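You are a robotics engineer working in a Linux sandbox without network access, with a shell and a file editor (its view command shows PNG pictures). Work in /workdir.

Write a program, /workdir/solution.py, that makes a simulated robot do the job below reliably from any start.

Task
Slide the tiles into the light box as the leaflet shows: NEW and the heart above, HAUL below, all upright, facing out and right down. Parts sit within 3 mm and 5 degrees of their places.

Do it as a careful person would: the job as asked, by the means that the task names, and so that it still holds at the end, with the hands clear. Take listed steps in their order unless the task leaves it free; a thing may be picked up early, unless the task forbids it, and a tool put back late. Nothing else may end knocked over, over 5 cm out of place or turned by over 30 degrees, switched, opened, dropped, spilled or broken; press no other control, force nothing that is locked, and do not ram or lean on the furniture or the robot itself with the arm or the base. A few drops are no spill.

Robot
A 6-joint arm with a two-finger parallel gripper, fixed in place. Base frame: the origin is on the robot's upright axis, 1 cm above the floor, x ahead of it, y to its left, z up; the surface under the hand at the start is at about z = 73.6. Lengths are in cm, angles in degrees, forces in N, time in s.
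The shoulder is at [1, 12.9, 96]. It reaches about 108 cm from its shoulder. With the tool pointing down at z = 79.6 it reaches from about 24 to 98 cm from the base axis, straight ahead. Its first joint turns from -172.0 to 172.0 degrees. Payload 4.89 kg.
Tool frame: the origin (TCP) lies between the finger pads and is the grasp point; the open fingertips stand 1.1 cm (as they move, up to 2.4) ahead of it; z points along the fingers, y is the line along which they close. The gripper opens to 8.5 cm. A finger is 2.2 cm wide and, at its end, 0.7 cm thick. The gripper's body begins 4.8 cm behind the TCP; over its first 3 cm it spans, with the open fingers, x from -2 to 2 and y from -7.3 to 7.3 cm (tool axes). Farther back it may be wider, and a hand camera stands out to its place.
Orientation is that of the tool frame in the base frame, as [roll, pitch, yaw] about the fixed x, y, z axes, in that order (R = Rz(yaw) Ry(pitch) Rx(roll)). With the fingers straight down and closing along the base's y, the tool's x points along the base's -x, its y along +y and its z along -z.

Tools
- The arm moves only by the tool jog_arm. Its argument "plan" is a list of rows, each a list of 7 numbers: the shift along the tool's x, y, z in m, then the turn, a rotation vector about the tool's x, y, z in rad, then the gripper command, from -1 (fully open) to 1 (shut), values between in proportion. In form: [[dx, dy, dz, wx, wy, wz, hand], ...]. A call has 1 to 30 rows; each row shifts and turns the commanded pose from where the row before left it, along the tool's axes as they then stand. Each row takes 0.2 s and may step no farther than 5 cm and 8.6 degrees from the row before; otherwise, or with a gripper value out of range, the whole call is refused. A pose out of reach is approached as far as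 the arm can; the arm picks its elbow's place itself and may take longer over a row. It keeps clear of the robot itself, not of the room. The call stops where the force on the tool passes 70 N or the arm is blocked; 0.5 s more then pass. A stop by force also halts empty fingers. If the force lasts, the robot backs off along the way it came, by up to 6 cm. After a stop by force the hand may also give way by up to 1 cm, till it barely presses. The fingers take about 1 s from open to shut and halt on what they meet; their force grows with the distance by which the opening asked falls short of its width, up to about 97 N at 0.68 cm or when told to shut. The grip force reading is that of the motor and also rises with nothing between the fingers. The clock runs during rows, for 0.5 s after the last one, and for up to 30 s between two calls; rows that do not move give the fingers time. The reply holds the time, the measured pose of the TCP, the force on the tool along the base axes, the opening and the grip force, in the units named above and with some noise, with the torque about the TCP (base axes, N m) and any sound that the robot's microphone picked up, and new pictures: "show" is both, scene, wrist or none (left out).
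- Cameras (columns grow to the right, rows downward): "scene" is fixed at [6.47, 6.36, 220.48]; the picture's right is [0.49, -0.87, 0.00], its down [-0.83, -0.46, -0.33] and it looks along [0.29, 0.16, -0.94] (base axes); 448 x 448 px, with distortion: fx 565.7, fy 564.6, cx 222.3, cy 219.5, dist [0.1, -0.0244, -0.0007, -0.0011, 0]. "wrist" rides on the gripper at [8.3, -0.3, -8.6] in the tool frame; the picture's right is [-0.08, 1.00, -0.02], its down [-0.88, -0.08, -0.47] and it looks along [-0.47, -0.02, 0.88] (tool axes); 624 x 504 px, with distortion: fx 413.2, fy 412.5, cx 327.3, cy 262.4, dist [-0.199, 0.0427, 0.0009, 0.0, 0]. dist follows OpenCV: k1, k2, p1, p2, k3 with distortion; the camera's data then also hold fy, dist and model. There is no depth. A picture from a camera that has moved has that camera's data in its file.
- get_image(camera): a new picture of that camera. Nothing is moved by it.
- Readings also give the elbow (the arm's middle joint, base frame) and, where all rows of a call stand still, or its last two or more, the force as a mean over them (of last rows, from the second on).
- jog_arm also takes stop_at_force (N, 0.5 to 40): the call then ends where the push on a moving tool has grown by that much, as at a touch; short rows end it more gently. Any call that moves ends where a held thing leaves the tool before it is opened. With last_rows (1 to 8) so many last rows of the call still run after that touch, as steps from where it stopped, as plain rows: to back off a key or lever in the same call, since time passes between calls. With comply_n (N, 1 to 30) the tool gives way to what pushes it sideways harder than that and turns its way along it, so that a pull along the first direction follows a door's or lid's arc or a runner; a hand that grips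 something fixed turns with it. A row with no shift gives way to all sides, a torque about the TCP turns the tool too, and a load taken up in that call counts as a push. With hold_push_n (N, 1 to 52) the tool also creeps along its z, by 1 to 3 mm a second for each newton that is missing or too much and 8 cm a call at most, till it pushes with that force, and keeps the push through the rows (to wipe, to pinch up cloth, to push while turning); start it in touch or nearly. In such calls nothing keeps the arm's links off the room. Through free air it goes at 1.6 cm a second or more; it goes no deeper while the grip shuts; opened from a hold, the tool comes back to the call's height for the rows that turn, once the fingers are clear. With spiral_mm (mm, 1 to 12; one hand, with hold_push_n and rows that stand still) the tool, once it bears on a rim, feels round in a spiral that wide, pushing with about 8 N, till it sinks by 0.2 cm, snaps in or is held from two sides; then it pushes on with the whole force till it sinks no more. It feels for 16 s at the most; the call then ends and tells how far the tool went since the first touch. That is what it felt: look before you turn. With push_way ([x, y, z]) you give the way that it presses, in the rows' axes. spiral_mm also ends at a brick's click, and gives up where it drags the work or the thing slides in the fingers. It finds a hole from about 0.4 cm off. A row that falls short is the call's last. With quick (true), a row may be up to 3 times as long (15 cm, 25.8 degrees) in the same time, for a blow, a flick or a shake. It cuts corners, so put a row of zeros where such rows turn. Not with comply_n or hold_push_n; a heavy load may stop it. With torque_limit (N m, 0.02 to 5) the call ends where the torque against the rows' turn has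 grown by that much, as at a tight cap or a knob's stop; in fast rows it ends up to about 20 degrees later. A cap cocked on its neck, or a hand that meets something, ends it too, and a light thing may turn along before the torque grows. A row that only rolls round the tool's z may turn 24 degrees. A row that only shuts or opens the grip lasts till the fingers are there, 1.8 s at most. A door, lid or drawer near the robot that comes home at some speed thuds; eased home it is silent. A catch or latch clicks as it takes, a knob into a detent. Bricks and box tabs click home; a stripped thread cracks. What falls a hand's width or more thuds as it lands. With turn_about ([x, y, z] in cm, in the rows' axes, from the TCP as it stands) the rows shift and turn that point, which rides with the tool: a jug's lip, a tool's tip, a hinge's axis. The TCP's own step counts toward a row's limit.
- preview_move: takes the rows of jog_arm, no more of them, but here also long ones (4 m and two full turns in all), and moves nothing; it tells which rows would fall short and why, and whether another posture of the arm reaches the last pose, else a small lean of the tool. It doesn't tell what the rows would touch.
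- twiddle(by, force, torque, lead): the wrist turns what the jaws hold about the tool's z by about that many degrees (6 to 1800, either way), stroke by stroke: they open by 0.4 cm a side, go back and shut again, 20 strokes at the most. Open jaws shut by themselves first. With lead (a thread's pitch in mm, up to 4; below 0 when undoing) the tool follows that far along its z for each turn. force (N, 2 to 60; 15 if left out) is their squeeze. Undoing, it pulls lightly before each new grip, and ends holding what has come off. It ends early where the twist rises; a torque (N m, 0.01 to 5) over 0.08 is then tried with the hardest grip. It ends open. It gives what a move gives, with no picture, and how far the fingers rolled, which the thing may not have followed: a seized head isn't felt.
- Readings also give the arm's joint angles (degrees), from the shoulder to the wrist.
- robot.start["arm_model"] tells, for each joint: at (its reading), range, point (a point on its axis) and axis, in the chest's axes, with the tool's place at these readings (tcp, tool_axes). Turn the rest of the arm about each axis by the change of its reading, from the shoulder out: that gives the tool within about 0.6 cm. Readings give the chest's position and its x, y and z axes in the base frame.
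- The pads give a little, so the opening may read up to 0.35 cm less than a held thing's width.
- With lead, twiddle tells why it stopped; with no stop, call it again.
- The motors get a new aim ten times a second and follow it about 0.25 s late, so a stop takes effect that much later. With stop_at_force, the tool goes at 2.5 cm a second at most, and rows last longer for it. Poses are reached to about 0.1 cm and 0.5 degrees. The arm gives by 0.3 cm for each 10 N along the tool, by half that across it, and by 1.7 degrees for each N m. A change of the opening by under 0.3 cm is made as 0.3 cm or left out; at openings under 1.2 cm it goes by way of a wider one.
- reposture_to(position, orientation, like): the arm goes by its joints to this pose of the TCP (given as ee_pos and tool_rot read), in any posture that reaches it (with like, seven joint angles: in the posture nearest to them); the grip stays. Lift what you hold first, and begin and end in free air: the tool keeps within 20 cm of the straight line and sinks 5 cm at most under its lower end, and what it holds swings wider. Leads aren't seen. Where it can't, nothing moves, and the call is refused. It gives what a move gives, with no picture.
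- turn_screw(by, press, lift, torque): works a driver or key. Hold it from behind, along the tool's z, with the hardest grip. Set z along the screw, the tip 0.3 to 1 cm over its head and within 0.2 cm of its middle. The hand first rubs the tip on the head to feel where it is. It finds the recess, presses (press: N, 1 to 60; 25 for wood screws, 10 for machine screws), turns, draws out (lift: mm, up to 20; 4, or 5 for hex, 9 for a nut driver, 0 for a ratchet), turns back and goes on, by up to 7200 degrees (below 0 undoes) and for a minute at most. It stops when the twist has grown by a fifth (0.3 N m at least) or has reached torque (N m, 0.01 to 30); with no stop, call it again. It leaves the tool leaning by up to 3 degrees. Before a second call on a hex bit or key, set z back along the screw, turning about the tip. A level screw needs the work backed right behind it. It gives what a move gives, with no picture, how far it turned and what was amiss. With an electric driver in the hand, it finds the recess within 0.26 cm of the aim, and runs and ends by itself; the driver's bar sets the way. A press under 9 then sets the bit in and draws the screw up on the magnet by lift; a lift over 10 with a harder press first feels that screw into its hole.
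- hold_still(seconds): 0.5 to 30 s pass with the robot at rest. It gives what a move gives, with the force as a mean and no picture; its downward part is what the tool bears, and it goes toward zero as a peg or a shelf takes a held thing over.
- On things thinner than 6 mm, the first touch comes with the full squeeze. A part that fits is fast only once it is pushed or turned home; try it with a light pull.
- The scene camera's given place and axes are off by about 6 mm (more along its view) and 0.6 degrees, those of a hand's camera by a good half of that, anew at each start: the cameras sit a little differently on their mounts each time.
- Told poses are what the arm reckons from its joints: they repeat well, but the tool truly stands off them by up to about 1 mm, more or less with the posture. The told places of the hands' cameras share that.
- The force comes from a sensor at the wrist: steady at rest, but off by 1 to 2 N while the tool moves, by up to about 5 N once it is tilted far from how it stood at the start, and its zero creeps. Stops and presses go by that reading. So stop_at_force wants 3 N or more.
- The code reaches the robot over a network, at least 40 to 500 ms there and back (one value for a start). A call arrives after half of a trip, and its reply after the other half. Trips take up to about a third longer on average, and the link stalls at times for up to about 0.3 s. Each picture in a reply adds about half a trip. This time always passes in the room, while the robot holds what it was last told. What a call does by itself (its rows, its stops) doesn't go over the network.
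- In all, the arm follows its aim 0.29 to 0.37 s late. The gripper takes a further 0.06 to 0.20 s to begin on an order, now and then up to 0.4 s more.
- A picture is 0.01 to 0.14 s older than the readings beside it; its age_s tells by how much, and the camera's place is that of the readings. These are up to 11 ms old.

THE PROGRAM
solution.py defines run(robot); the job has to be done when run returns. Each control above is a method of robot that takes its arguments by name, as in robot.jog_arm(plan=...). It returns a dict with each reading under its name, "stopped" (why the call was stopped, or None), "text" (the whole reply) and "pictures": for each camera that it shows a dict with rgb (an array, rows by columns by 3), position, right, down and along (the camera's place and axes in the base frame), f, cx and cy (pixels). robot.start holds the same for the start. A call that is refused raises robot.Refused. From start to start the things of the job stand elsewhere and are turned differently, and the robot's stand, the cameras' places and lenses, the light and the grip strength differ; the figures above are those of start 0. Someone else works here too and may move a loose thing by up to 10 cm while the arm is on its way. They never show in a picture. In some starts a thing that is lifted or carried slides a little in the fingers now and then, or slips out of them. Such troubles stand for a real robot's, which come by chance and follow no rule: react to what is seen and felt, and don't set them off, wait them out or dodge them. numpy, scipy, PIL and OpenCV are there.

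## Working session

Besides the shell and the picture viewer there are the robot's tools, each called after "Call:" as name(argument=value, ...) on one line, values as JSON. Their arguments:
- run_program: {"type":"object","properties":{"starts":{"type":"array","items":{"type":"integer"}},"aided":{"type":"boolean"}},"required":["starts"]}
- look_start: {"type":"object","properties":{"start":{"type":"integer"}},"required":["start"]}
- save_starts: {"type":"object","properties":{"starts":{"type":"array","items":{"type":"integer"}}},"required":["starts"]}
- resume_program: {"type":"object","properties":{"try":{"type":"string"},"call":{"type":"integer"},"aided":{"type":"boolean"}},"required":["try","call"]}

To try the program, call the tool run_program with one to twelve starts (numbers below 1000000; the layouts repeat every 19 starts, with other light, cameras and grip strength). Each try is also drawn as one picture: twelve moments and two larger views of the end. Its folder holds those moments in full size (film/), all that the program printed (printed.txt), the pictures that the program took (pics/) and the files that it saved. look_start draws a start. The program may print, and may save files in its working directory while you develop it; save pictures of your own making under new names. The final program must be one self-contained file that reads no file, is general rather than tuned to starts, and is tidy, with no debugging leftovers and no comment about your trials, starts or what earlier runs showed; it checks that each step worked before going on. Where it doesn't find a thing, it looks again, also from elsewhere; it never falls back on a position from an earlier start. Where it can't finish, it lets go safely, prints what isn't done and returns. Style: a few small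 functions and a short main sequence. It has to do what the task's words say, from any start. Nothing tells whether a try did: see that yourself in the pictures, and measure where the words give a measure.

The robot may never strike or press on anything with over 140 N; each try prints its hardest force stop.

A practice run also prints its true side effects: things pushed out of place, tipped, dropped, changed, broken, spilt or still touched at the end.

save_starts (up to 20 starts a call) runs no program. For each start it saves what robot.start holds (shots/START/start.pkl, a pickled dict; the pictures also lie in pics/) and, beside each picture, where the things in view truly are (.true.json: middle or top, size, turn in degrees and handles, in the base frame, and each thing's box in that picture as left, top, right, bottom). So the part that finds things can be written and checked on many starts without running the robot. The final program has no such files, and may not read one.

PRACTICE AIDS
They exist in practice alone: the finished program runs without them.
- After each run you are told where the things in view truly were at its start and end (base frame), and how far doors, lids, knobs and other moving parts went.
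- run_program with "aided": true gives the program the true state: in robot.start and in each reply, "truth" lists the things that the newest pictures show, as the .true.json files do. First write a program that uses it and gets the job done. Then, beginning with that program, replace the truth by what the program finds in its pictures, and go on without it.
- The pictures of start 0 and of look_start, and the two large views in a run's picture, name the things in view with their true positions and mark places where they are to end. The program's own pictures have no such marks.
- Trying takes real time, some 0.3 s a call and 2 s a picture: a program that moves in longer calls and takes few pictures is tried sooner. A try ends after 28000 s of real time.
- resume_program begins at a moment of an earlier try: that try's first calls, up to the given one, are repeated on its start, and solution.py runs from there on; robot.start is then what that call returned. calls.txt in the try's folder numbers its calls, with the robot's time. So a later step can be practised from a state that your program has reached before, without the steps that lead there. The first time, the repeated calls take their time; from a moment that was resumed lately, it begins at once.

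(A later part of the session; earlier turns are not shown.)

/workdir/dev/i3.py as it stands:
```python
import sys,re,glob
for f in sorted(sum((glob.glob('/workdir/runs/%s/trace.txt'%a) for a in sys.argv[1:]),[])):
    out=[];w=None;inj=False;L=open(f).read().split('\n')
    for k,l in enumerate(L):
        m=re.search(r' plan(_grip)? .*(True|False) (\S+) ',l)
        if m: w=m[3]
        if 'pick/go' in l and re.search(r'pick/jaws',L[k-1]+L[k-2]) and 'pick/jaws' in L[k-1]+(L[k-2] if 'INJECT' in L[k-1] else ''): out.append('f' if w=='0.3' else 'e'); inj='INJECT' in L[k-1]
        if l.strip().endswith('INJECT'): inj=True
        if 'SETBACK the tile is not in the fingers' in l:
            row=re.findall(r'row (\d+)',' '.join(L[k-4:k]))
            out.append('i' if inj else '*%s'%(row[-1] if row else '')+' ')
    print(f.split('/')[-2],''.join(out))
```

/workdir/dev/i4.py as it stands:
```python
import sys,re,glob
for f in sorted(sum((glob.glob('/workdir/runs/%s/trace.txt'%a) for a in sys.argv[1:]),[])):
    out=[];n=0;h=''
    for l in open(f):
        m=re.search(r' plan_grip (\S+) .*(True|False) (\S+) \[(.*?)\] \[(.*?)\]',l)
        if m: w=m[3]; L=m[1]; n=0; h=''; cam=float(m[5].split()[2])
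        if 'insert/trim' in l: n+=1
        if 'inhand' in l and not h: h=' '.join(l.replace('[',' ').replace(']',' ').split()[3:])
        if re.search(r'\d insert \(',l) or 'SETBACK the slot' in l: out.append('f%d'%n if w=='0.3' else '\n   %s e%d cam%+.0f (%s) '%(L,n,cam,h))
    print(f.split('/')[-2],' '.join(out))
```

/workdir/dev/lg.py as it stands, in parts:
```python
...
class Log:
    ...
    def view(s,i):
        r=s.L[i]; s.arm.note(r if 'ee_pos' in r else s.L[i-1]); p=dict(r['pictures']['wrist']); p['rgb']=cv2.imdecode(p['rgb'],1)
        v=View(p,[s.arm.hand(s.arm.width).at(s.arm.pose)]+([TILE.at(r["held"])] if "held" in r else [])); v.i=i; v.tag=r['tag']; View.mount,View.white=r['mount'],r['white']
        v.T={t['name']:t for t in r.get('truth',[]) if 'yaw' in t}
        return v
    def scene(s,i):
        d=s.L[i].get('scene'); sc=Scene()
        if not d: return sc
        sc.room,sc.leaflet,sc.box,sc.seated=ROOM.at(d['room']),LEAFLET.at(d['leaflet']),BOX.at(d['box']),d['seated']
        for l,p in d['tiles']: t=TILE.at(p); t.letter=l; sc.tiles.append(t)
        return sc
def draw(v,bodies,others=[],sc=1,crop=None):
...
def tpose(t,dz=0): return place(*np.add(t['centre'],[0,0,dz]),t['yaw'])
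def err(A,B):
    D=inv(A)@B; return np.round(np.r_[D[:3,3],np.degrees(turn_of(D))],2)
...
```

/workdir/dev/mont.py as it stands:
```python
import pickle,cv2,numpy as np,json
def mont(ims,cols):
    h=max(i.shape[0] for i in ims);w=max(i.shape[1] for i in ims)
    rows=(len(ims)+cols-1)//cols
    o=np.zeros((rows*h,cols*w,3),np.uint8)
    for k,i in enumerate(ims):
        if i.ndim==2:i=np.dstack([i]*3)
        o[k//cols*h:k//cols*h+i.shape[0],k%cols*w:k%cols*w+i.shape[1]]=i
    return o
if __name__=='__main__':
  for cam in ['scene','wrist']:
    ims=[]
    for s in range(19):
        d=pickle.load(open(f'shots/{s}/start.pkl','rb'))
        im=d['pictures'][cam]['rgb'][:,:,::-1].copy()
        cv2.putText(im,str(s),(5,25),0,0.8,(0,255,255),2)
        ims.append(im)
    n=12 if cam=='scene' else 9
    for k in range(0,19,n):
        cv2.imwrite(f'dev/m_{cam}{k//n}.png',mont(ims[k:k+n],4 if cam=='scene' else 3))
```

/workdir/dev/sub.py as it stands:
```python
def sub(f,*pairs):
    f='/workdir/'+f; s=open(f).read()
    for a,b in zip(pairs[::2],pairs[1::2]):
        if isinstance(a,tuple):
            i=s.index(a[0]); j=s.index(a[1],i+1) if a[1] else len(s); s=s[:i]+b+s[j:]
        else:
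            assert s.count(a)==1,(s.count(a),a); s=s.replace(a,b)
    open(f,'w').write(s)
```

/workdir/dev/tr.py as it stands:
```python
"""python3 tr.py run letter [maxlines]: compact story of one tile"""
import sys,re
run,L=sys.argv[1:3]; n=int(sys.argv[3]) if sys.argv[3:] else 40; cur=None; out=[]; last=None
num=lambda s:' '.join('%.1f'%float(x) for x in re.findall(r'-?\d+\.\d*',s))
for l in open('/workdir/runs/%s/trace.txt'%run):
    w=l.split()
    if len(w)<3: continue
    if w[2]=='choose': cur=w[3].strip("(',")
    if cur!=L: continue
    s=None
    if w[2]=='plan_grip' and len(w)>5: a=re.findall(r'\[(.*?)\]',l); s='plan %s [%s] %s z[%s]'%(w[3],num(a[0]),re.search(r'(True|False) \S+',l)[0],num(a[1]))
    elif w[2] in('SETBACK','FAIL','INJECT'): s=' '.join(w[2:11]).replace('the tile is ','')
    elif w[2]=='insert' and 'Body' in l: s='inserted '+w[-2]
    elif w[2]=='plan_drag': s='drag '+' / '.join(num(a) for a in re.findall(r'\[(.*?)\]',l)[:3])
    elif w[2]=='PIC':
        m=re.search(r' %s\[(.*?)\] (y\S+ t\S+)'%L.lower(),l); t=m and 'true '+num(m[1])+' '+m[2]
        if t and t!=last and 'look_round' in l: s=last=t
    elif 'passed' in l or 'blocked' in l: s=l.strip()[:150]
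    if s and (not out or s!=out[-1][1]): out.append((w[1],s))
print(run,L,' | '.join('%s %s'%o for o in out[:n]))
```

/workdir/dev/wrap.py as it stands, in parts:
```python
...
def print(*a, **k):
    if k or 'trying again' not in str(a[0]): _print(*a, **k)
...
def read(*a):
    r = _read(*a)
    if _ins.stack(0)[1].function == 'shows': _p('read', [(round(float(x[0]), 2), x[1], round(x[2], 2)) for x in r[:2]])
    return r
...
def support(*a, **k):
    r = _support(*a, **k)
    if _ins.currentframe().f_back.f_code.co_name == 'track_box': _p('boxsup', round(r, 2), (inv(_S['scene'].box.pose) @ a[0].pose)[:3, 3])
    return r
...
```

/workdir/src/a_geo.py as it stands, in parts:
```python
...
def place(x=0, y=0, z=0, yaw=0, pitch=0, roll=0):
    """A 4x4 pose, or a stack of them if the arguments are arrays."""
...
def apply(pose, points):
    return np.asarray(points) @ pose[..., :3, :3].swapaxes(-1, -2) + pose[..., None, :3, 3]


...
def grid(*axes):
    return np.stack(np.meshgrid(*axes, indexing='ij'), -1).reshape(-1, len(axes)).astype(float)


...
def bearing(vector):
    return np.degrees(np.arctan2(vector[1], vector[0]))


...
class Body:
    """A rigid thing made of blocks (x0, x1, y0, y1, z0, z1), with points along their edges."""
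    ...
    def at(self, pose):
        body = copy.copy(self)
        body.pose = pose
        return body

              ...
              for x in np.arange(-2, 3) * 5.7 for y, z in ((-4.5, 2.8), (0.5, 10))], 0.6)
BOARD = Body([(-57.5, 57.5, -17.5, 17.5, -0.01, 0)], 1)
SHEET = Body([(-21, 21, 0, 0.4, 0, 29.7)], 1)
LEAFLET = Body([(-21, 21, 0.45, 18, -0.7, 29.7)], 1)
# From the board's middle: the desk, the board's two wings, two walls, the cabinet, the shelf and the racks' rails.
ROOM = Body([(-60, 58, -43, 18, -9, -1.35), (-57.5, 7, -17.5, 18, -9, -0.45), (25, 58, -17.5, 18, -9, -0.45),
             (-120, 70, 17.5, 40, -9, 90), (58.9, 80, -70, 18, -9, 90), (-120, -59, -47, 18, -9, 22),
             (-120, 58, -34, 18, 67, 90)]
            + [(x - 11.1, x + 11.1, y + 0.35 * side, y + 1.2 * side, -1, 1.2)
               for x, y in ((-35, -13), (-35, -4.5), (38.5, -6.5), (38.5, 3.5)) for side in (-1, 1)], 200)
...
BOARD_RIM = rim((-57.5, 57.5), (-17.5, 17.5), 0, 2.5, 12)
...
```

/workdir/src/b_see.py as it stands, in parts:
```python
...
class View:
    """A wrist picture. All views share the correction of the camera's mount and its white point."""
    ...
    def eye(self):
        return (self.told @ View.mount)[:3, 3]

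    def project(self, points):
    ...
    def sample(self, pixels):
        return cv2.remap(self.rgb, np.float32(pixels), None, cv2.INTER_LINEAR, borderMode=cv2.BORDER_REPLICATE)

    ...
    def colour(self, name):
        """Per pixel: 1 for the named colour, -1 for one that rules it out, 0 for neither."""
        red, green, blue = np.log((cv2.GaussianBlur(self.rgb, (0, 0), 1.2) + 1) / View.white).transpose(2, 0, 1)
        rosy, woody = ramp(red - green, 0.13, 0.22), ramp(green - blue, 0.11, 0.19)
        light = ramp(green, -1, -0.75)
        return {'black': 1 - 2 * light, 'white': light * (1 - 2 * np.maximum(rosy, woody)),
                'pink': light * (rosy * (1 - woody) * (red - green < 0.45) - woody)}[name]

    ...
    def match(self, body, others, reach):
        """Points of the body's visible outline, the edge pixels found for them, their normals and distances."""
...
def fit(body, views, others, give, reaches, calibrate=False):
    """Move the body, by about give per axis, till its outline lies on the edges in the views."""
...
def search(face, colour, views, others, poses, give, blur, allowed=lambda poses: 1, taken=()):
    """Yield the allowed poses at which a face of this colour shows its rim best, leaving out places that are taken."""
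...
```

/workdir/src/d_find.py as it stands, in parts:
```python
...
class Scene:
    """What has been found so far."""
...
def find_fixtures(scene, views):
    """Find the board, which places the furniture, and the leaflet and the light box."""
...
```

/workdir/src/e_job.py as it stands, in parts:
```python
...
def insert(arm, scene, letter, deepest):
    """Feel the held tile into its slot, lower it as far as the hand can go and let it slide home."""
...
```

Call:
run_program(starts=[2017,2018,2019,2020,2021,2022,2023,2024], aided=true)

```text
start 2017: the program ran to its end; ended at 1778 s after 768 calls; force stops 0; side effects: none; picture: runs/018_start2017/film.png
truly, at the start (base frame, cm): light box middle [48.4, 37.3, 83.0], turned -49.0 degrees; letter n tile middle [83.1, 17.9, 79.3], turned -49.0 degrees; letter e tile middle [75.6, 11.3, 79.3], turned -49.0 degrees; letter w tile middle [25.6, 54.4, 79.3], turned -67.0 degrees; heart tile middle [93.7, 5.9, 79.3], turned -49.0 degrees; letter h tile middle [38.5, 53.7, 79.3], turned 129.0 degrees; letter a tile middle [80.9, 5.3, 79.3], turned 131.0 degrees; letter u tile middle [28.5, 67.8, 79.3], turned 131.0 degrees; letter l tile middle [20.4, 60.8, 79.3], turned 139.0 degrees; white carton right bottom flap middle [50.3, 36.6, 148.8], turned to -0.0 degrees (shut 90.0, open 0.0); white carton back bottom flap middle [49.5, 37.0, 149.5], turned to 0.0 degrees (shut 90.0, open 0.0); white carton front bottom flap middle [37.5, 51.0, 148.5], turned to 0.0 degrees (shut 90.0, open 0.0); pink backdrop board middle [60.3, 38.5, 75.9], turned -49.0 degrees; title sign leaflet middle [45.9, 65.8, 89.0], turned -49.0 degrees; white carton left bottom flap middle [37.3, 51.9, 149.2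], turned to 0.0 degrees (shut 90.0, open 0.0); letter o tile middle [33.8, 61.8, 79.3], turned -49.0 degrees
truly, at the end (base frame, cm): light box middle [48.4, 37.3, 83.0], turned -49.0 degrees; letter n tile middle [43.5, 44.4, 88.7], turned -49.0 degrees; letter e tile middle [47.3, 40.2, 88.7], turned -49.0 degrees; letter w tile middle [51.1, 35.9, 88.7], turned -49.0 degrees; heart tile middle [54.8, 31.5, 88.7], turned -49.0 degrees; letter h tile middle [39.7, 41.1, 81.5], turned 131.0 degrees; letter a tile middle [43.5, 36.8, 81.5], turned -49.0 degrees; letter u tile middle [47.3, 32.5, 81.5], turned -49.0 degrees; letter l tile middle [51.1, 28.3, 81.5], turned -49.0 degrees; pink backdrop board middle [60.3, 38.5, 75.9], turned -49.0 degrees; title sign leaflet middle [45.9, 65.8, 89.0], turned -49.0 degrees; letter o tile middle [33.8, 61.8, 79.3], turned -49.0 degrees
truly, parts that move: white carton right bottom flap turns from 90 (shut) to 0 (open) degrees: -0 at the start, -0 to -0 on the way, -0 at the end; white carton back bottom flap turns from 90 (shut) to 0 (open) degrees: 0 at the start, 0 to 0 on the way, 0 at the end; white carton front bottom flap turns from 90 (shut) to 0 (open) degrees: 0 at the start, 0 to 0 on the way, 0 at the end; white carton left bottom flap turns from 90 (shut) to 0 (open) degrees: 0 at the start, 0 to 0 on the way, 0 at the end
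All tiles are seated.
t 1778.1 calls 769 cpu 364 MB 506 ['N', 'E', 'W', 'heart', 'H', 'A', 'U', 'L']

start 2018: the program ran to its end; ended at 2132 s after 865 calls; force stops 0; side effects: none; picture: runs/018_start2018/film.png
truly, at the start (base frame, cm): light box middle [47.6, 52.9, 82.7], turned -27.0 degrees; letter n tile middle [18.2, 72.5, 79.0], turned -40.0 degrees; letter e tile middle [24.4, 67.4, 79.0], turned 140.0 degrees; letter w tile middle [85.3, 25.6, 79.0], turned -40.0 degrees; heart tile middle [79.1, 30.7, 79.0], turned -40.0 degrees; letter h tile middle [21.9, 77.3, 79.0], turned 153.0 degrees; letter a tile middle [97.2, 25.4, 79.0], turned -36.0 degrees; letter u tile middle [85.4, 38.4, 79.0], turned 140.0 degrees; letter l tile middle [36.0, 68.9, 79.0], turned 140.0 degrees; pair of orange shorts middle [-18.0, 86.4, 94.3], its own corners (two of the hem, then the upper outer ends) [[-21.5, 83.8, 91.1], [-12.1, 76.5, 91.1], [-4.3, 84.2, 91.4], [-13.5, 95.2, 91.2]], the middle of its top edge [-10.7, 83.1, 91.1], 18% lying open; letter o tile middle [29.8, 73.9, 79.0], turned -40.0 degrees
truly, at the end (base frame, cm): light box middle [47.6, 52.8, 82.7], turned -27.0 degrees; letter e tile middle [45.5, 55.0, 88.4], turned -27.0 degrees; letter w tile middle [50.6, 52.5, 88.4], turned -27.0 degrees; heart tile middle [55.7, 49.9, 88.4], turned -27.0 degrees; letter h tile middle [38.1, 53.2, 81.2], turned -27.0 degrees; letter a tile middle [43.2, 50.6, 81.2], turned -27.0 degrees; letter u tile middle [48.3, 48.0, 81.2], turned -27.0 degrees; letter l tile middle [53.4, 45.4, 81.2], turned -27.0 degrees; pink backdrop board middle [59.7, 55.1, 75.6], turned -40.0 degrees; title sign leaflet middle [41.2,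 79.8, 88.7], turned -40.0 degrees; letter o tile middle [29.8, 73.9, 79.0], turned -40.0 degrees
truly, parts that move: white carton right bottom flap turns from 90 (shut) to 0 (open) degrees: -0 at the start, -0 to -0 on the way, -0 at the end; white carton back bottom flap turns from 90 (shut) to 0 (open) degrees: 0 at the start, 0 to 0 on the way, 0 at the end; white carton front bottom flap turns from 90 (shut) to 0 (open) degrees: 0 at the start, 0 to 0 on the way, 0 at the end; white carton left bottom flap turns from 90 (shut) to 0 (open) degrees: 0 at the start, 0 to 0 on the way, 0 at the end
FAIL the tile N is not in sight
Not done: N
t 2131.7 calls 866 cpu 783 MB 647 ['E', 'W', 'heart', 'H', 'A', 'U', 'L']

start 2019: the program ran to its end; ended at 1598 s after 647 calls; force stops 0; side effects: none; picture: runs/018_start2019/film.png
truly, at the start (base frame, cm): light box middle [48.1, 42.4, 82.4], turned -37.0 degrees; letter n tile middle [97.9, 14.5, 78.7], turned -45.0 degrees; letter e tile middle [84.9, 25.9, 78.7], turned 136.0 degrees; letter w tile middle [25.7, 68.1, 78.7], turned 142.0 degrees; heart tile middle [26.2, 56.3, 78.7], turned 138.0 degrees; letter h tile middle [84.1, 13.4, 78.7], turned -50.0 degrees; letter a tile middle [38.5, 59.5, 78.7], turned 138.0 degrees; letter u tile middle [80.1, 19.9, 78.7], turned 138.0 degrees; letter l tile middle [20.8, 63.8, 78.7], turned 138.0 degrees; letter o tile middle [32.5, 64.9, 78.7], turned -42.0 degrees; title sign leaflet middle [44.0, 70.3, 88.4], turned -42.0 degrees
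truly, at the end (base frame, cm): light box middle [48.1, 42.4, 82.4], turned -37.0 degrees; letter n tile middle [41.9, 48.5, 88.1], turned -37.0 degrees; letter e tile middle [46.4, 44.9, 88.1], turned -37.0 degrees; letter w tile middle [51.0, 41.5, 88.1], turned -37.0 degrees; heart tile middle [55.6, 38.1, 88.1], turned -37.0 degrees; letter h tile middle [38.8, 44.5, 80.9], turned -37.0 degrees; letter a tile middle [43.4, 41.0, 80.9], turned -38.0 degrees; letter u tile middle [47.9, 37.5, 80.9], turned -37.0 degrees; letter l tile middle [52.5, 34.1, 80.9], turned -37.0 degrees; pink backdrop board middle [61.6, 45.0, 75.4], turned -42.0 degrees; title sign leaflet middle [44.0, 70.3, 88.4], turned -42.0 degrees; letter o tile middle [32.5, 64.9, 78.7], turned -42.0 degrees
All tiles are seated.
t 1598.3 calls 648 cpu 402 MB 479 ['N', 'E', 'W', 'heart', 'H', 'A', 'U', 'L']

start 2020: the program ran to its end; ended at 1301 s after 506 calls; force stops 0; side effects: none; picture: runs/018_start2020/film.png
truly, at the start (base frame, cm): light box middle [53.2, 39.1, 83.3], turned -49.0 degrees; letter n tile middle [89.0, 8.0, 79.6], turned 135.0 degrees; letter e tile middle [31.2, 54.2, 79.6], turned -52.0 degrees; letter w tile middle [80.6, 13.4, 79.6], turned -49.0 degrees; heart tile middle [44.4, 56.1, 79.6], turned 135.0 degrees; letter h tile middle [27.2, 61.5, 79.6], turned -45.0 degrees; letter a tile middle [90.5, 20.8, 79.6], turned -45.0 degrees; letter u tile middle [33.2, 67.5, 79.6], turned -45.0 degrees; letter l tile middle [103.1, 8.0, 79.6], turned 135.0 degrees; letter o tile middle [38.8, 61.8, 79.6], turned -45.0 degrees; title sign leaflet middle [50.7, 66.5, 89.3], turned -45.0 degrees
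truly, at the end (base frame, cm): light box middle [53.2, 39.0, 83.3], turned -49.0 degrees; letter n tile middle [48.3, 46.2, 89.0], turned -49.0 degrees; letter e tile middle [52.1, 41.9, 89.0], turned -49.0 degrees; letter w tile middle [55.9, 37.5, 89.0], turned -49.0 degrees; heart tile middle [59.7, 33.2, 89.0], turned -49.0 degrees; letter h tile middle [44.5, 42.9, 81.8], turned -49.0 degrees; letter a tile middle [48.3, 38.6, 81.8], turned -48.0 degrees; letter u tile middle [52.1, 34.2, 81.8], turned -49.0 degrees; letter l tile middle [55.9, 30.0, 81.8], turned -48.0 degrees; pink backdrop board middle [66.6, 40.0, 76.3], turned -45.0 degrees; title sign leaflet middle [50.7, 66.5, 89.3], turned -45.0 degrees; letter o tile middle [38.8, 61.8, 79.6], turned -45.0 degrees
All tiles are seated.
t 1301.1 calls 507 cpu 300 MB 436 ['N', 'E', 'W', 'heart', 'H', 'A', 'U', 'L']

start 2021: the program ran to its end; ended at 2065 s after 813 calls; force stops 0; side effects: tile w was dropped, not set down; picture: runs/018_start2021/film.png
truly, at the start (base frame, cm): light box middle [57.5, 34.0, 82.1], turned -47.0 degrees; letter n tile middle [31.7, 60.2, 78.4], turned -50.0 degrees; letter e tile middle [89.3, 12.1, 78.4], turned 140.0 degrees; letter w tile middle [36.8, 54.0, 78.4], turned -51.0 degrees; heart tile middle [88.7, 1.6, 78.4], turned 130.0 degrees; letter h tile middle [101.5, 1.8, 78.4], turned -50.0 degrees; letter a tile middle [48.4, 53.3, 78.4], turned -50.0 degrees; letter u tile middle [38.2, 65.6, 78.4], turned 130.0 degrees; letter l tile middle [83.6, 7.7, 78.4], turned -50.0 degrees
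truly, at the end (base frame, cm): light box middle [57.5, 34.0, 82.1], turned -47.0 degrees; letter n tile middle [52.5, 40.9, 87.8], turned -47.0 degrees; letter e tile middle [56.3, 36.7, 87.8], turned -47.0 degrees; letter w tile middle [50.3, 41.5, 85.8], turned -51.0 degrees; heart tile middle [64.1, 28.4, 87.8], turned -48.0 degrees; letter h tile middle [48.7, 37.6, 80.6], turned -47.0 degrees; letter a tile middle [52.6, 33.3, 80.6], turned -47.0 degrees; letter u tile middle [56.6, 29.1, 80.6], turned -47.0 degrees; letter l tile middle [60.4, 24.9, 80.6], turned -47.0 degrees; pink backdrop board middle [69.1, 35.4, 75.1], turned -50.0 degrees; letter o tile middle [43.3, 59.5, 78.4], turned -50.0 degrees; title sign leaflet middle [55.6, 63.1, 88.1], turned -50.0 degrees
truly, parts that move: white carton right bottom flap turns from 90 (shut) to 0 (open) degrees: -0 at the start, -0 to -0 on the way, -0 at the end; white carton back bottom flap turns from 90 (shut) to 0 (open) degrees: 0 at the start, 0 to 0 on the way, 0 at the end; white carton front bottom flap turns from 90 (shut) to 0 (open) degrees: 0 at the start, 0 to 0 on the way, 0 at the end; white carton left bottom flap turns from 90 (shut) to 0 (open) degrees: 0 at the start, 0 to 0 on the way, 0 at the end
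FAIL W could not be fitted
Not done: N, W
t 2064.6 calls 814 cpu 534 MB 516 ['N', 'E', 'heart', 'H', 'A', 'U', 'L']

start 2022: the program ran to its end; ended at 1159 s after 498 calls; force stops 0; side effects: none; picture: runs/018_start2022/film.png
truly, at the start (base frame, cm): light box middle [35.5, 43.3, 82.6], turned -52.0 degrees; letter n tile middle [73.6, 16.7, 78.9], turned 139.0 degrees; letter e tile middle [13.7, 72.0, 78.9], turned 139.0 degrees; letter w tile middle [25.7, 61.5, 78.9], turned -41.0 degrees; heart tile middle [12.7, 57.9, 78.9], turned 119.0 degrees; letter h tile middle [74.2, 29.5, 78.9], turned 139.0 degrees; letter a tile middle [65.4, 20.6, 78.9], turned 131.0 degrees; letter u tile middle [8.1, 65.6, 78.9], turned -41.0 degrees; letter l tile middle [86.2, 18.9, 78.9], turned 139.0 degrees; title sign leaflet middle [31.2, 72.3, 88.5], turned -41.0 degrees; letter o tile middle [19.7, 66.7, 78.9], turned -41.0 degrees; pink backdrop board middle [49.0, 47.0, 75.5], turned -41.0 degrees; white carton front bottom flap middle [24.2, 55.5, 148.0], turned to 0.0 degrees (shut 90.0, open 0.0); white carton right bottom flap middle [38.9, 43.1, 148.4], turned to -0.0 degrees (shut 90.0, open 0.0); white carton back bottom flap middle [38.0, 43.4, 149.1], turned to 0.0 degrees (shut 90.0, open 0.0); white carton left bottom flap middle [23.9, 56.4, 148.8], turned to 0.0 degrees (shut 90.0, open 0.0)
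truly, at the end (base frame, cm): light box middle [35.5, 43.3, 82.6], turned -52.0 degrees; letter n tile middle [31.0, 50.7, 88.3], turned -52.0 degrees; letter e tile middle [34.5, 46.1, 88.3], turned -52.0 degrees; letter w tile middle [38.1, 41.6, 88.3], turned -52.0 degrees; heart tile middle [41.6, 37.1, 88.3], turned -52.0 degrees; letter h tile middle [27.0, 47.6, 81.1], turned -52.0 degrees; letter a tile middle [30.6, 43.1, 81.1], turned -52.0 degrees; letter u tile middle [34.1, 38.5, 81.1], turned -52.0 degrees; letter l tile middle [37.6, 34.1, 81.1], turned -52.0 degrees; pink backdrop board middle [49.0, 47.0, 75.5], turned -41.0 degrees; letter o tile middle [19.7, 66.7, 78.9], turned -41.0 degrees; title sign leaflet middle [31.2, 72.3, 88.5], turned -41.0 degrees
truly, parts that move: white carton front bottom flap turns from 90 (shut) to 0 (open) degrees: 0 at the start, 0 to 0 on the way, 0 at the end; white carton right bottom flap turns from 90 (shut) to 0 (open) degrees: -0 at the start, -0 to -0 on the way, -0 at the end; white carton back bottom flap turns from 90 (shut) to 0 (open) degrees: 0 at the start, 0 to 0 on the way, 0 at the end; white carton left bottom flap turns from 90 (shut) to 0 (open) degrees: 0 at the start, 0 to 0 on the way, 0 at the end
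All tiles are seated.
t 1159.3 calls 499 cpu 294 MB 400 ['N', 'E', 'W', 'heart', 'H', 'A', 'U', 'L']

start 2023: the program ran to its end; ended at 1608 s after 620 calls; force stops 0; side effects: none; picture: runs/018_start2023/film.png
truly, at the start (base frame, cm): light box middle [47.7, 37.3, 83.0], turned -46.0 degrees; letter n tile middle [95.0, 6.4, 79.3], turned 126.0 degrees; letter e tile middle [30.4, 68.6, 79.3], turned 130.0 degrees; letter w tile middle [81.0, 4.7, 79.3], turned 130.0 degrees; heart tile middle [40.7, 56.3, 79.3], turned 130.0 degrees; letter h tile middle [75.9, 10.8, 79.3], turned 130.0 degrees; letter a tile middle [29.0, 57.0, 79.3], turned 130.0 degrees; letter u tile middle [23.9, 63.2, 79.3], turned 130.0 degrees; letter l tile middle [81.5, 16.0, 79.3], turned 129.0 degrees; letter o tile middle [35.6, 62.4, 79.3], turned -50.0 degrees
truly, at the end (base frame, cm): light box middle [47.7, 37.3, 83.0], turned -46.0 degrees; letter n tile middle [42.6, 44.2, 88.7], turned -46.0 degrees; letter e tile middle [46.5, 40.1, 88.7], turned -46.0 degrees; letter w tile middle [50.5, 35.9, 88.7], turned -46.0 degrees; heart tile middle [43.3, 57.6, 77.9], turned -140.0 degrees; letter h tile middle [38.9, 40.7, 81.5], turned -46.0 degrees; letter a tile middle [42.8, 36.6, 81.5], turned -46.0 degrees; letter u tile middle [46.8, 32.4, 81.5], turned -46.0 degrees; letter l tile middle [50.8, 28.3, 81.5], turned -46.0 degrees; letter o tile middle [35.5, 62.4, 79.3], turned -50.0 degrees; pink backdrop board middle [61.4, 38.4, 75.9], turned -50.0 degrees; title sign leaflet middle [47.8, 66.1, 88.9], turned -50.0 degrees
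truly, parts that move: white carton right bottom flap turns from 90 (shut) to 0 (open) degrees: -0 at the start, -0 to -0 on the way, -0 at the end; white carton back bottom flap turns from 90 (shut) to 0 (open) degrees: 0 at the start, 0 to 0 on the way, 0 at the end; white carton front bottom flap turns from 90 (shut) to 0 (open) degrees: 0 at the start, 0 to 0 on the way, 0 at the end; white carton left bottom flap turns from 90 (shut) to 0 (open) degrees: 0 at the start, 0 to 0 on the way, 0 at the end
FAIL the tile heart is not in sight
Not done: heart
t 1607.9 calls 621 cpu 522 MB 485 ['N', 'E', 'W', 'H', 'A', 'U', 'L']

start 2024: the program ran to its end; ended at 20 s after 15 calls; force stops 0; side effects: none; picture: runs/018_start2024/film.png
truly, at the start (base frame, cm): light box middle [55.0, 46.1, 82.1], turned -37.0 degrees; letter n tile middle [43.1, 60.6, 78.4], turned -46.0 degrees; letter e tile middle [85.2, 21.5, 78.4], turned 137.0 degrees; letter w tile middle [27.3, 67.3, 78.4], turned 137.0 degrees; heart tile middle [31.6, 59.8, 78.4], turned 118.0 degrees; letter h tile middle [90.2, 27.0, 78.4], turned 141.0 degrees; letter a tile middle [33.1, 73.5, 78.4], turned 137.0 degrees; letter u tile middle [91.0, 16.0, 78.4], turned -43.0 degrees; letter l tile middle [102.6, 16.1, 78.4], turned 143.0 degrees
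truly, at the end (base frame, cm): light box middle [55.0, 46.1, 82.1], turned -37.0 degrees; letter n tile middle [43.1, 60.6, 78.4], turned -46.0 degrees; letter e tile middle [85.2, 21.5, 78.4], turned 137.0 degrees; letter w tile middle [27.3, 67.3, 78.4], turned 137.0 degrees; heart tile middle [31.6, 59.8, 78.4], turned 118.0 degrees; letter h tile middle [90.2, 27.0, 78.4], turned 141.0 degrees; letter a tile middle [33.1, 73.5, 78.4], turned 137.0 degrees; letter u tile middle [91.0, 16.0, 78.4], turned -43.0 degrees; letter l tile middle [102.6, 16.1, 78.4], turned 143.0 degrees; pair of orange shorts middle [-8.0, 83.4, 93.7], its own corners (two of the hem, then the upper outer ends) [[-11.7, 81.0, 90.5], [-2.7, 73.1, 90.5], [5.5, 80.3, 90.8], [-2.9, 91.9, 90.6]], the middle of its top edge [-0.9, 79.6, 90.5], 18% lying open
truly, parts that move: white carton right bottom flap turns from 90 (shut) to 0 (open) degrees: -0 at the start, -0 to -0 on the way, -0 at the end; white carton back bottom flap turns from 90 (shut) to 0 (open) degrees: 0 at the start, 0 to 0 on the way, 0 at the end; white carton front bottom flap turns from 90 (shut) to 0 (open) degrees: 0 at the start, 0 to 0 on the way, 0 at the end; white carton left bottom flap turns from 90 (shut) to 0 (open) degrees: 0 at the start, 0 to 0 on the way, 0 at the end
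Stopped: the leaflet is not in sight.
Traceback (most recent call last):
  File "solution.py", line 996, in run
    try: _run(_Robot(robot))
         ~~~~^^^^^^^^^^^^^^^
  File "solution.py", line 922, in run
    withdraw(arm, scene)
    ~~~~~~~~^^^^^^^^^^^^
  File "solution.py", line 908, in withdraw
    arm.travel(arm.above(arm.aim))
               ~~~~~~~~~^^^^^^^^^
  File "solution.py", line 462, in above
    rise = max(self.scene.room.pose[2, 3] + height - pose[2, 3], 0)
               ^^^^^^^^^^^^^^^^^^^^
AttributeError: 'NoneType' object has no attribute 'pose'

t 18.9 calls 16 cpu 11 MB 208 []
```

```bash
cd /workdir/dev && export OMP_NUM_THREADS=1 OPENBLAS_NUM_THREADS=1 && python3 i3.py '018*'; python3 i4.py '018*' | sed 's/(.*)//' | tr -d '\n' | sed 's/018_/\n/g; s/  */ /g'; echo; python3 tr.py 018_start2018 N 20; python3 tr.py 018_start2021 W 26; python3 tr.py 018_start2023 heart 8; python3 c6.py 018 2021:W 2023:heart; cp a.png b.png; python3 lg.py 018_start2024 5 0.5 survey x; python3 -c "
import cv2,numpy as np
a,b=cv2.imread('a.png'),cv2.imread('b.png'); cv2.imwrite('a.png',np.vstack([a,b[:,:a.shape[1]]]))"
```

```text
018_start2017 fiee*5 efiff*5 ffieeefiefff*5 e*24 efif*5 eef
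018_start2018 fifie*7 e*30 eeefffiefieefieef
018_start2019 fieeffieeffieeeffiffiff
018_start2020 fieffiffieefiffffif
018_start2021 fieffif*14 eeefiffffiffie*28 eeee
018_start2022 fieefiffiffiefffief
018_start2023 fieeffffiffiffiffie
018_start2024 

start2017 N e1 cam-1 f1 f1 heart e1 cam-1 f1 f1 U e1 cam-1 f1
start2018 E e1 cam-1 f0 f1 f1 H e3 cam+1 A e1 cam-1 U e5 cam-1 f1
start2019 f1 E e0 cam-1 E e1 cam-1 f1 heart e3 cam-1 f1 f3 f1 f1
start2020 N e1 cam-1 f1 f1 heart e1 cam-1 f1 f1 f0 f1 f1
start2021 f1 E e1 cam-1 f1 f0 f1 f1 f1 L e1 cam-1 
start2022 N e1 cam-1 f1 f1 heart e1 cam-1 f1 f1 U e1 cam-1 f0 f1
start2023 f1 f1 f1 f1 f1 f1 L e0 cam-1 L e3 cam-1 
start2024 
018_start2018 N 46 plan N [-42.9 -12.9 3.6 0.0 -0.0 0.0] True 0.3 z[0.0 0.0 -1.0] | 55 INJECT | 58 SETBACK not in the fingers | 60 true -18.5 -40.5 -0.8 y167 t90 | 213 FAIL the tile N is not in sight
018_start2021 W 303 plan W [-35.0 -13.0 3.7 -0.0 0.0 -0.6] True 0.3 z[0.0 0.0 -1.0] | 312 INJECT | 315 SETBACK not in the fingers | 357 drag 2.0 -8.7 11.3 0.0 -0.0 -176.2 / 2.0 -8.7 13.3 -140.0 0.0 5.4 / 1.6 -5.8 0.0 | 369 drag 2.0 -8.7 11.3 0.0 -0.0 -176.3 / 2.0 -8.7 13.3 140.0 0.0 -174.6 / 1.6 -5.8 0.0 | 381 drag 1.9 -8.8 11.3 0.0 -0.0 -176.7 / 1.9 -8.8 14.9 -180.0 0.0 -129.6 / 1.6 -5.8 0.0 | 393 drag 2.0 -8.8 11.3 0.0 0.0 -176.6 / 2.0 -8.8 14.9 180.0 0.0 -39.6 / 1.6 -5.8 0.0 | 405 drag 1.9 -8.7 11.3 0.0 -0.0 -176.6 / 1.9 -8.7 14.9 180.0 0.0 95.4 / 1.6 -5.8 0.0 | 418 drag 1.7 -8.6 11.1 1.1 0.5 -177.4 / 1.6 -8.5 14.7 -180.0 0.0 -84.6 / 1.6 -5.8 0.0 | 429 drag 1.7 -8.5 11.0 1.5 -1.9 -175.9 / 1.9 -8.4 14.6 180.0 0.0 5.4 / 1.6 -5.8 0.0 | 440 drag 1.7 -8.6 11.0 1.4 -2.8 -175.3 / 1.9 -8.5 14.6 180.0 0.0 140.4 / 1.6 -5.8 0.0 | 451 drag 1.8 -8.5 10.9 1.6 -1.8 -176.0 / 1.9 -8.4 14.5 -180.0 0.0 -174.6 / 1.6 -5.8 0.0 |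 456 FAIL W could not be fitted
018_start2023 heart 230 plan heart [-27.1 -4.5 3.7 0.0 -0.0 -179.8] True 0.3 z[0.0 0.0 -1.0] | 239 INJECT | 242 SETBACK not in the fingers | 244 true -26.4 -1.6 2.3 y-140 t90 | 387 FAIL the tile heart is not in sight
2021:W true [-16.73 -10.57  11.04] -1 0 ids [317, 320, 323, 326] rel [-11.31  -9.8   23.95] box [-6.27 -9.71] [(None, [1.7, -8.6, 11.0])]
2023:heart true [-26.42  -1.6    2.28] -90 90 ids [244, 247, 250, 253] rel [-19.86  -5.92  23.94] box [ -8.06 -11.09] []
```

View /workdir/dev/a.png

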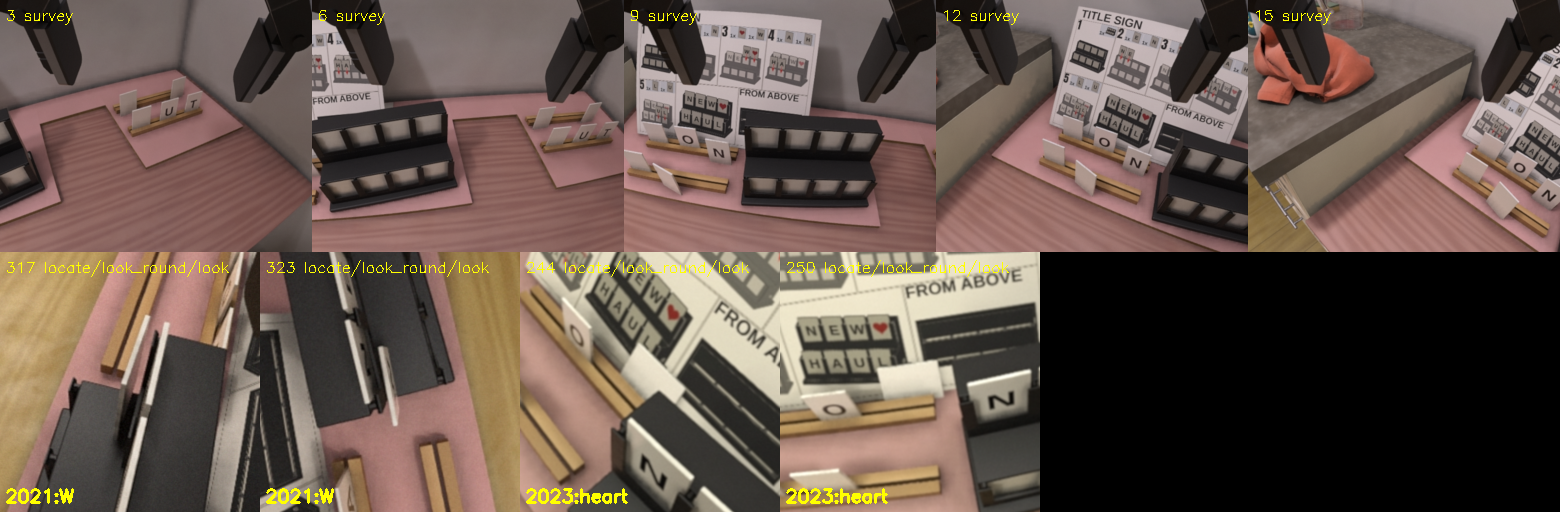

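```bash
cd /workdir/dev && export OMP_NUM_THREADS=1 OPENBLAS_NUM_THREADS=1 && cat > k3.py <<'E'
from lg import *
G=Log('018_start2024'); V=[G.view(i) for i in G.pics[:5]]
pixels = np.concatenate([view.rgb[::4, ::4].reshape(-1, 3) for view in V])
View.white = np.median(pixels[pixels.min(1) >= np.percentile(pixels.min(1), 94)], 0); print(View.white)
T={n:t for v in V for n,t in v.T.items()}; B=tpose(T['letter o tile'])@place(35,4.5,-3.6); print(B[:3,3],bearing(B[:,0]))
spots = place(*grid(range(35, 90, 2), range(5, 70, 2), 75, range(-75, -10, 4)).T); give=(1.5, 1.5, 1, 2, 0, 0)
for p in [B]+list(islice(search(BOARD_RIM,'pink',V,[],spots,give,7),8)):
    b=BOARD.at(p); fit(b,V,[],give,(14,9,5,3)); print(err(B,p)[[0,1,2,5]],err(B,b.pose)[[0,1,2,5]],round(support(b,V,[]),2))
ims=[]
for v in V: v.lens['rgb']=np.uint8(np.dstack([127+127*v.colour('pink')]*2+[127+127*v.colour('white')])); ims.append(draw(v,[BOARD.at(B)],[],.5))
cv2.imwrite('a.png',np.hstack(ims))
E
python3 k3.py
```

```text
[190.01 176.01 176.2 ]
[67.57 47.42 74.8 ] -43.0
[-0.  0.  0.  0.] [ 0.26 -0.47  0.04 -0.42] 0.64
[ 1.34 -1.56  0.56 -0.68] [ 0.59 -0.75  0.45 -0.5 ] 0.62
[ 1.42 -1.55  0.54 -0.61] [ 0.59 -0.75  0.45 -0.5 ] 0.62
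[ 1.34 -1.53  0.49 -0.66] [ 0.59 -0.75  0.45 -0.51] 0.62
[  1.13 -10.33  -0.27  -0.12] [  0.62 -10.66   0.54   0.02] 0.31
[  1.26 -35.54  -0.92  -0.21] [  1.82 -35.37  -0.34  -0.31] 0.76
[ -0.48 -33.37   3.14   6.45] [ -0.67 -33.06   2.19   6.32] 0.34
[ 1.21 -1.5   0.42 -0.69] [ 0.59 -0.75  0.45 -0.5 ] 0.62
[ 1.45 -1.33  0.4  -0.52] [ 0.59 -0.75  0.45 -0.5 ] 0.62
```

View /workdir/dev/a.png

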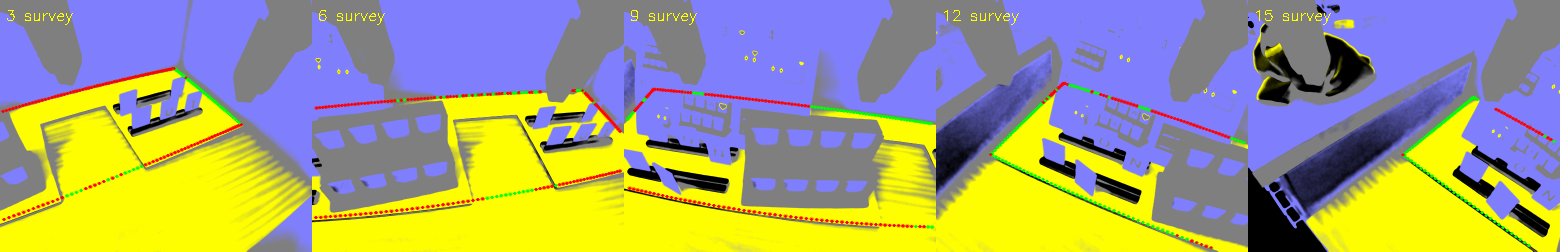

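```bash
cd /workdir/dev && export OMP_NUM_THREADS=1 OPENBLAS_NUM_THREADS=1 && cat > k4.py <<'E'
from lg import *
ims=[]
for run in ('018_start2017','018_start2020','018_start2022','016_start2012','016_start2013','013_start2003'):
    G=Log(run); S=G.scene(G.pics[14]); V=[G.view(i) for i in G.pics[:2]]; G.view(G.pics[14])
    f=grid(np.arange(22,-22,-.2),np.arange(-4,64,.2),0)[:,[1,0,2]].reshape(220,340,3)
    im=np.uint8(np.clip(V[0].sample(V[0].project(apply(S.room.pose,f))),0,255))[...,::-1].copy()
    for u in (7,25,57.5):
        for v in (-17.5,0,10,12.5,17.5): cv2.circle(im,(int((u+4)*5),int((22-v)*5)),1,(255,0,0),-1)
    ims.append(im)
cv2.imwrite('a.png',mont(ims,3))
E
python3 k4.py
```

```text
(no output)
```

View /workdir/dev/a.png

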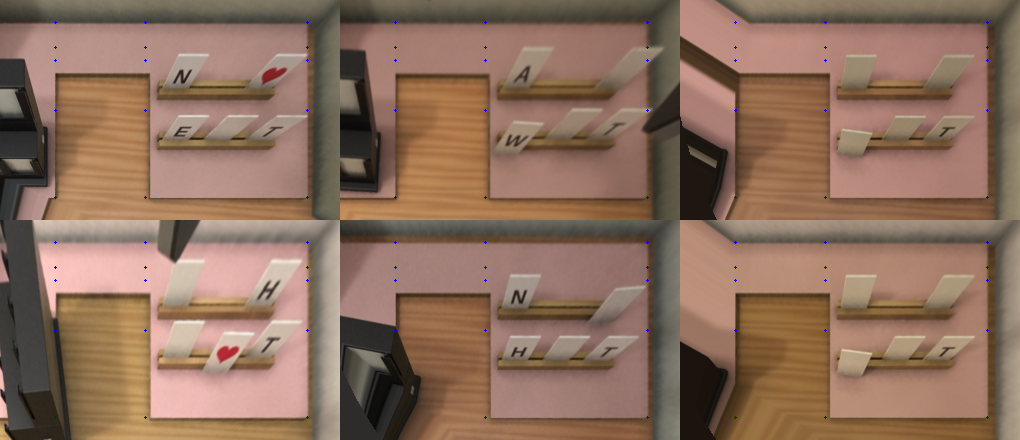

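```bash
cd /workdir && export OMP_NUM_THREADS=1 OPENBLAS_NUM_THREADS=1 && python3 - <<'E'
import sys; sys.path.insert(0,'dev')
from sub import sub
sub('src/a_geo.py',"BOARD = Body([(-57.5, 57.5, -17.5, 17.5, -0.01, 0)], 1)","""BOARD_PARTS = ((-57.5, 7.1, -17.5, 17.5), (7.1, 25.9, 7.4, 17.5), (25.9, 57.5, -17.5, 17.5))
BOARD = Body([(*part, -0.01, 0) for part in BOARD_PARTS], 1)""",
"the board's two wings, two walls, the cabinet, the shelf and","two walls, the cabinet, the shelf, the board and",
('ROOM = Body(',"            + [(x - 11.1"),'''ROOM = Body([(-60, 59, -43, 18, -9, -1.35), (-120, 70, 17.5, 40, -9, 90), (58.7, 80, -70, 18, -9, 90),
             (-120, -59, -47, 18, -9, 22), (-120, 59, -34, 18, 67, 90)] + [(*part, -9, -0.45) for part in BOARD_PARTS]
''')
E
cd dev; cat > h3.py <<'E'
"""fixture margins"""
from lg import *
from multiprocessing import Pool
cv2.setNumThreads(1)
def one(run):
    G=Log(os.path.basename(run)); V=[G.view(i) for i in G.pics[:5]]; View.mount=np.eye(4)
    pixels = np.concatenate([view.rgb[::4, ::4].reshape(-1, 3) for view in V])
    View.white = np.median(pixels[pixels.min(1) >= np.percentile(pixels.min(1), 94)], 0)
    T={n:t for v in V for n,t in v.T.items()}; B=tpose(T['letter o tile'])@place(35,4.5,-3.6); out=[]
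    true={'board':B,'light box':tpose(T['light box'],-7.3),'leaflet':B@place(-30,-2.4,.6,roll=-30)}
    def fo(name, model, face, colour, views, poses, give, others):
        found = [model.at(pose) for pose in islice(search(face, colour, views, [], poses, give, 7), 8)]; R=[]
        for b in found:
            fit(b, views, others, give, (14, 9, 5, 3)); o=np.concatenate([v.match(b,others,7)[3] for v in views]); e=err(true[name],b.pose)
            R.append((norm(e[:3])<2.5 and norm(e[3:])<5,(abs(o)<1.6).sum(),len(o)))
        ok,h,n=np.array(R).T; ok=ok>0
        out.append('%s#%d '%(name[-3:],ok.argmax())+' '.join('%.2f'%(k[~ok].max(initial=0)/k[ok].max(initial=1e-3)) for k in (h/(n+8),h,h*h/(n+8))))
        return found[np.argmax(h*h/(n+8))]
    d_find.find_one=fo; find_fixtures(Scene(),V); print(G.run[-4:],' | '.join(out),flush=True)
if __name__=='__main__': Pool(2).map(one,sorted(sum((glob.glob('/workdir/runs/'+a) for a in sys.argv[1:]),[])),1)
E
python3 h3.py '01[2368]*' > o1.txt; python3 - <<'E'
import re,numpy as np
L=open('/workdir/dev/o1.txt').read().strip().split('\n'); A=np.array([[float(x) for x in re.findall(r'\d+\.\d+',l)] for l in L]); print(len(L)); print(np.sort(A,0)[-5:]); print([l for l in L if re.search('#[1-9]',l)])
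E
```

```text
32
[[0.79 0.7  0.54 0.73 0.74 0.54 0.7  0.75 0.5 ]
 [0.81 0.72 0.54 0.75 0.77 0.56 0.73 0.76 0.51]
 [0.84 0.74 0.57 0.79 0.79 0.62 0.74 0.86 0.66]
 [0.87 0.74 0.59 0.83 0.83 0.69 0.84 0.89 0.72]
 [0.97 0.86 0.7  0.83 0.85 0.7  1.52 1.88 2.87]]
['rt15 ard#0 0.63 0.52 0.33 | box#1 0.54 0.46 0.25 | let#0 0.47 0.45 0.21', 'art8 ard#0 0.63 0.47 0.29 | box#2 0.56 0.53 0.30 | let#0 0.51 0.60 0.30', '2003 ard#0 0.75 0.48 0.36 | box#1 0.43 0.43 0.19 | let#0 0.00 0.00 0.00', '2010 ard#0 0.61 0.48 0.29 | box#1 0.58 0.43 0.19 | let#0 0.36 0.37 0.13', '2013 ard#0 0.64 0.46 0.30 | box#1 0.58 0.57 0.33 | let#0 0.45 0.53 0.24', '2015 ard#0 0.52 0.40 0.21 | box#4 0.37 0.13 0.04 | let#0 0.68 0.51 0.34', '2018 ard#0 0.74 0.72 0.54 | box#0 0.71 0.66 0.47 | let#1 0.64 0.57 0.37', '2023 ard#0 0.55 0.47 0.23 | box#0 0.62 0.55 0.34 | let#1 1.52 1.88 2.87']
```

```bash
cd /workdir && export OMP_NUM_THREADS=1 OPENBLAS_NUM_THREADS=1 && cd dev && sed 's/            R.append/            name=="leaflet" and print(e,(abs(o)<1.6).sum(),len(o))\n            R.append/' h3.py > h4.py && python3 h4.py 018_start2023; grep " survey (" ../runs/018_start2023/trace.txt | cut -c1-170; grep -h " survey (" ../runs/01[368]*/trace.txt | awk -F'array' '{print $3}' | tr -d '([])' | awk -F, '{printf "%.1f,%.1f,%.1f,%.1f  ",$1,$2,$3,$6}'
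```

```text
[-0.28 -2.69 -0.18 -0.    0.09 -6.03] 147 243
[-0.59 -1.26  0.54  0.07  2.58 -1.37] 63 209
[-0.28 -2.69 -0.2  -0.    0.09 -6.03] 146 243
[ 0.35 -1.    0.64  0.12 -2.41 -1.38] 78 195
[-1.46 -2.65  0.2   0.03  5.08 -8.04] 57 227
[ 0.5  -2.    3.91  0.15 -2.41 -2.94] 75 177
[-0.28 -2.69 -0.16 -0.    0.09 -6.01] 147 243
[-10.13  -3.52  -0.03   0.     0.09  -0.03] 91 218
2023 ard#0 0.55 0.47 0.23 | box#0 0.62 0.55 0.34 | let#1 1.52 1.88 2.87
  57.6   28 survey (array([ -8.  , -11.13,  -0.  ,  -0.01,  -0.02,   3.93]), array([-30.06,  -2.43,   0.59, -30.  ,  -0.04,  -0.06]), array([-0.18,  0.08,  0.98]), '') [4
1521.4  586 survey (array([ -8.  , -11.12,  -0.01,   0.32,  -0.02,   3.99]), array([-30.05,  -2.53,   0.59, -30.  ,  -0.16,  -0.28]), array([-0.19,  0.05,  0.97]), 'O(-35
-29.9,-2.5,0.8,-0.3  -29.9,-2.4,0.8,-0.1  -30.1,-2.4,0.5,-0.3  -30.1,-2.4,0.6,-0.1  -30.0,-2.4,0.8,-0.2  -30.0,-2.4,0.8,-0.2  -30.0,-2.5,0.9,-0.5  -29.9,-2.4,0.9,-0.4  -30.0,-2.4,0.8,-0.1  -30.0,-2.4,0.6,0.0  -29.9,-2.4,0.8,-0.2  -29.9,-2.4,0.7,-0.1  -30.0,-2.4,0.6,-0.3  -29.9,-2.5,0.8,-0.2  -30.1,-2.4,0.8,-0.4  -30.0,-2.4,0.8,-0.1  -30.0,-2.5,0.8,-0.2  -30.0,-2.4,0.8,-0.2  -30.0,-2.4,0.6,-0.2  -30.1,-2.4,0.7,-0.4  -29.9,-2.4,0.7,-0.1  -29.9,-2.4,0.6,-0.1  -30.0,-2.4,0.8,-0.3  -29.9,-2.4,0.8,-0.2  -29.9,-2.6,0.8,-0.5  -30.0,-2.4,0.5,0.0  -30.0,-2.4,0.6,0.1  -29.9,-2.5,0.8,-0.2  -29.9,-2.4,0.8,-0.2  -29.9,-2.4,0.6,-0.2  -30.1,-2.4,0.6,-0.2  -30.1,-2.4,0.6,-0.2  -30.0,-2.4,0.6,-0.1  -30.1,-2.4,0.6,-0.1  -30.1,-2.5,0.6,-0.3  
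```

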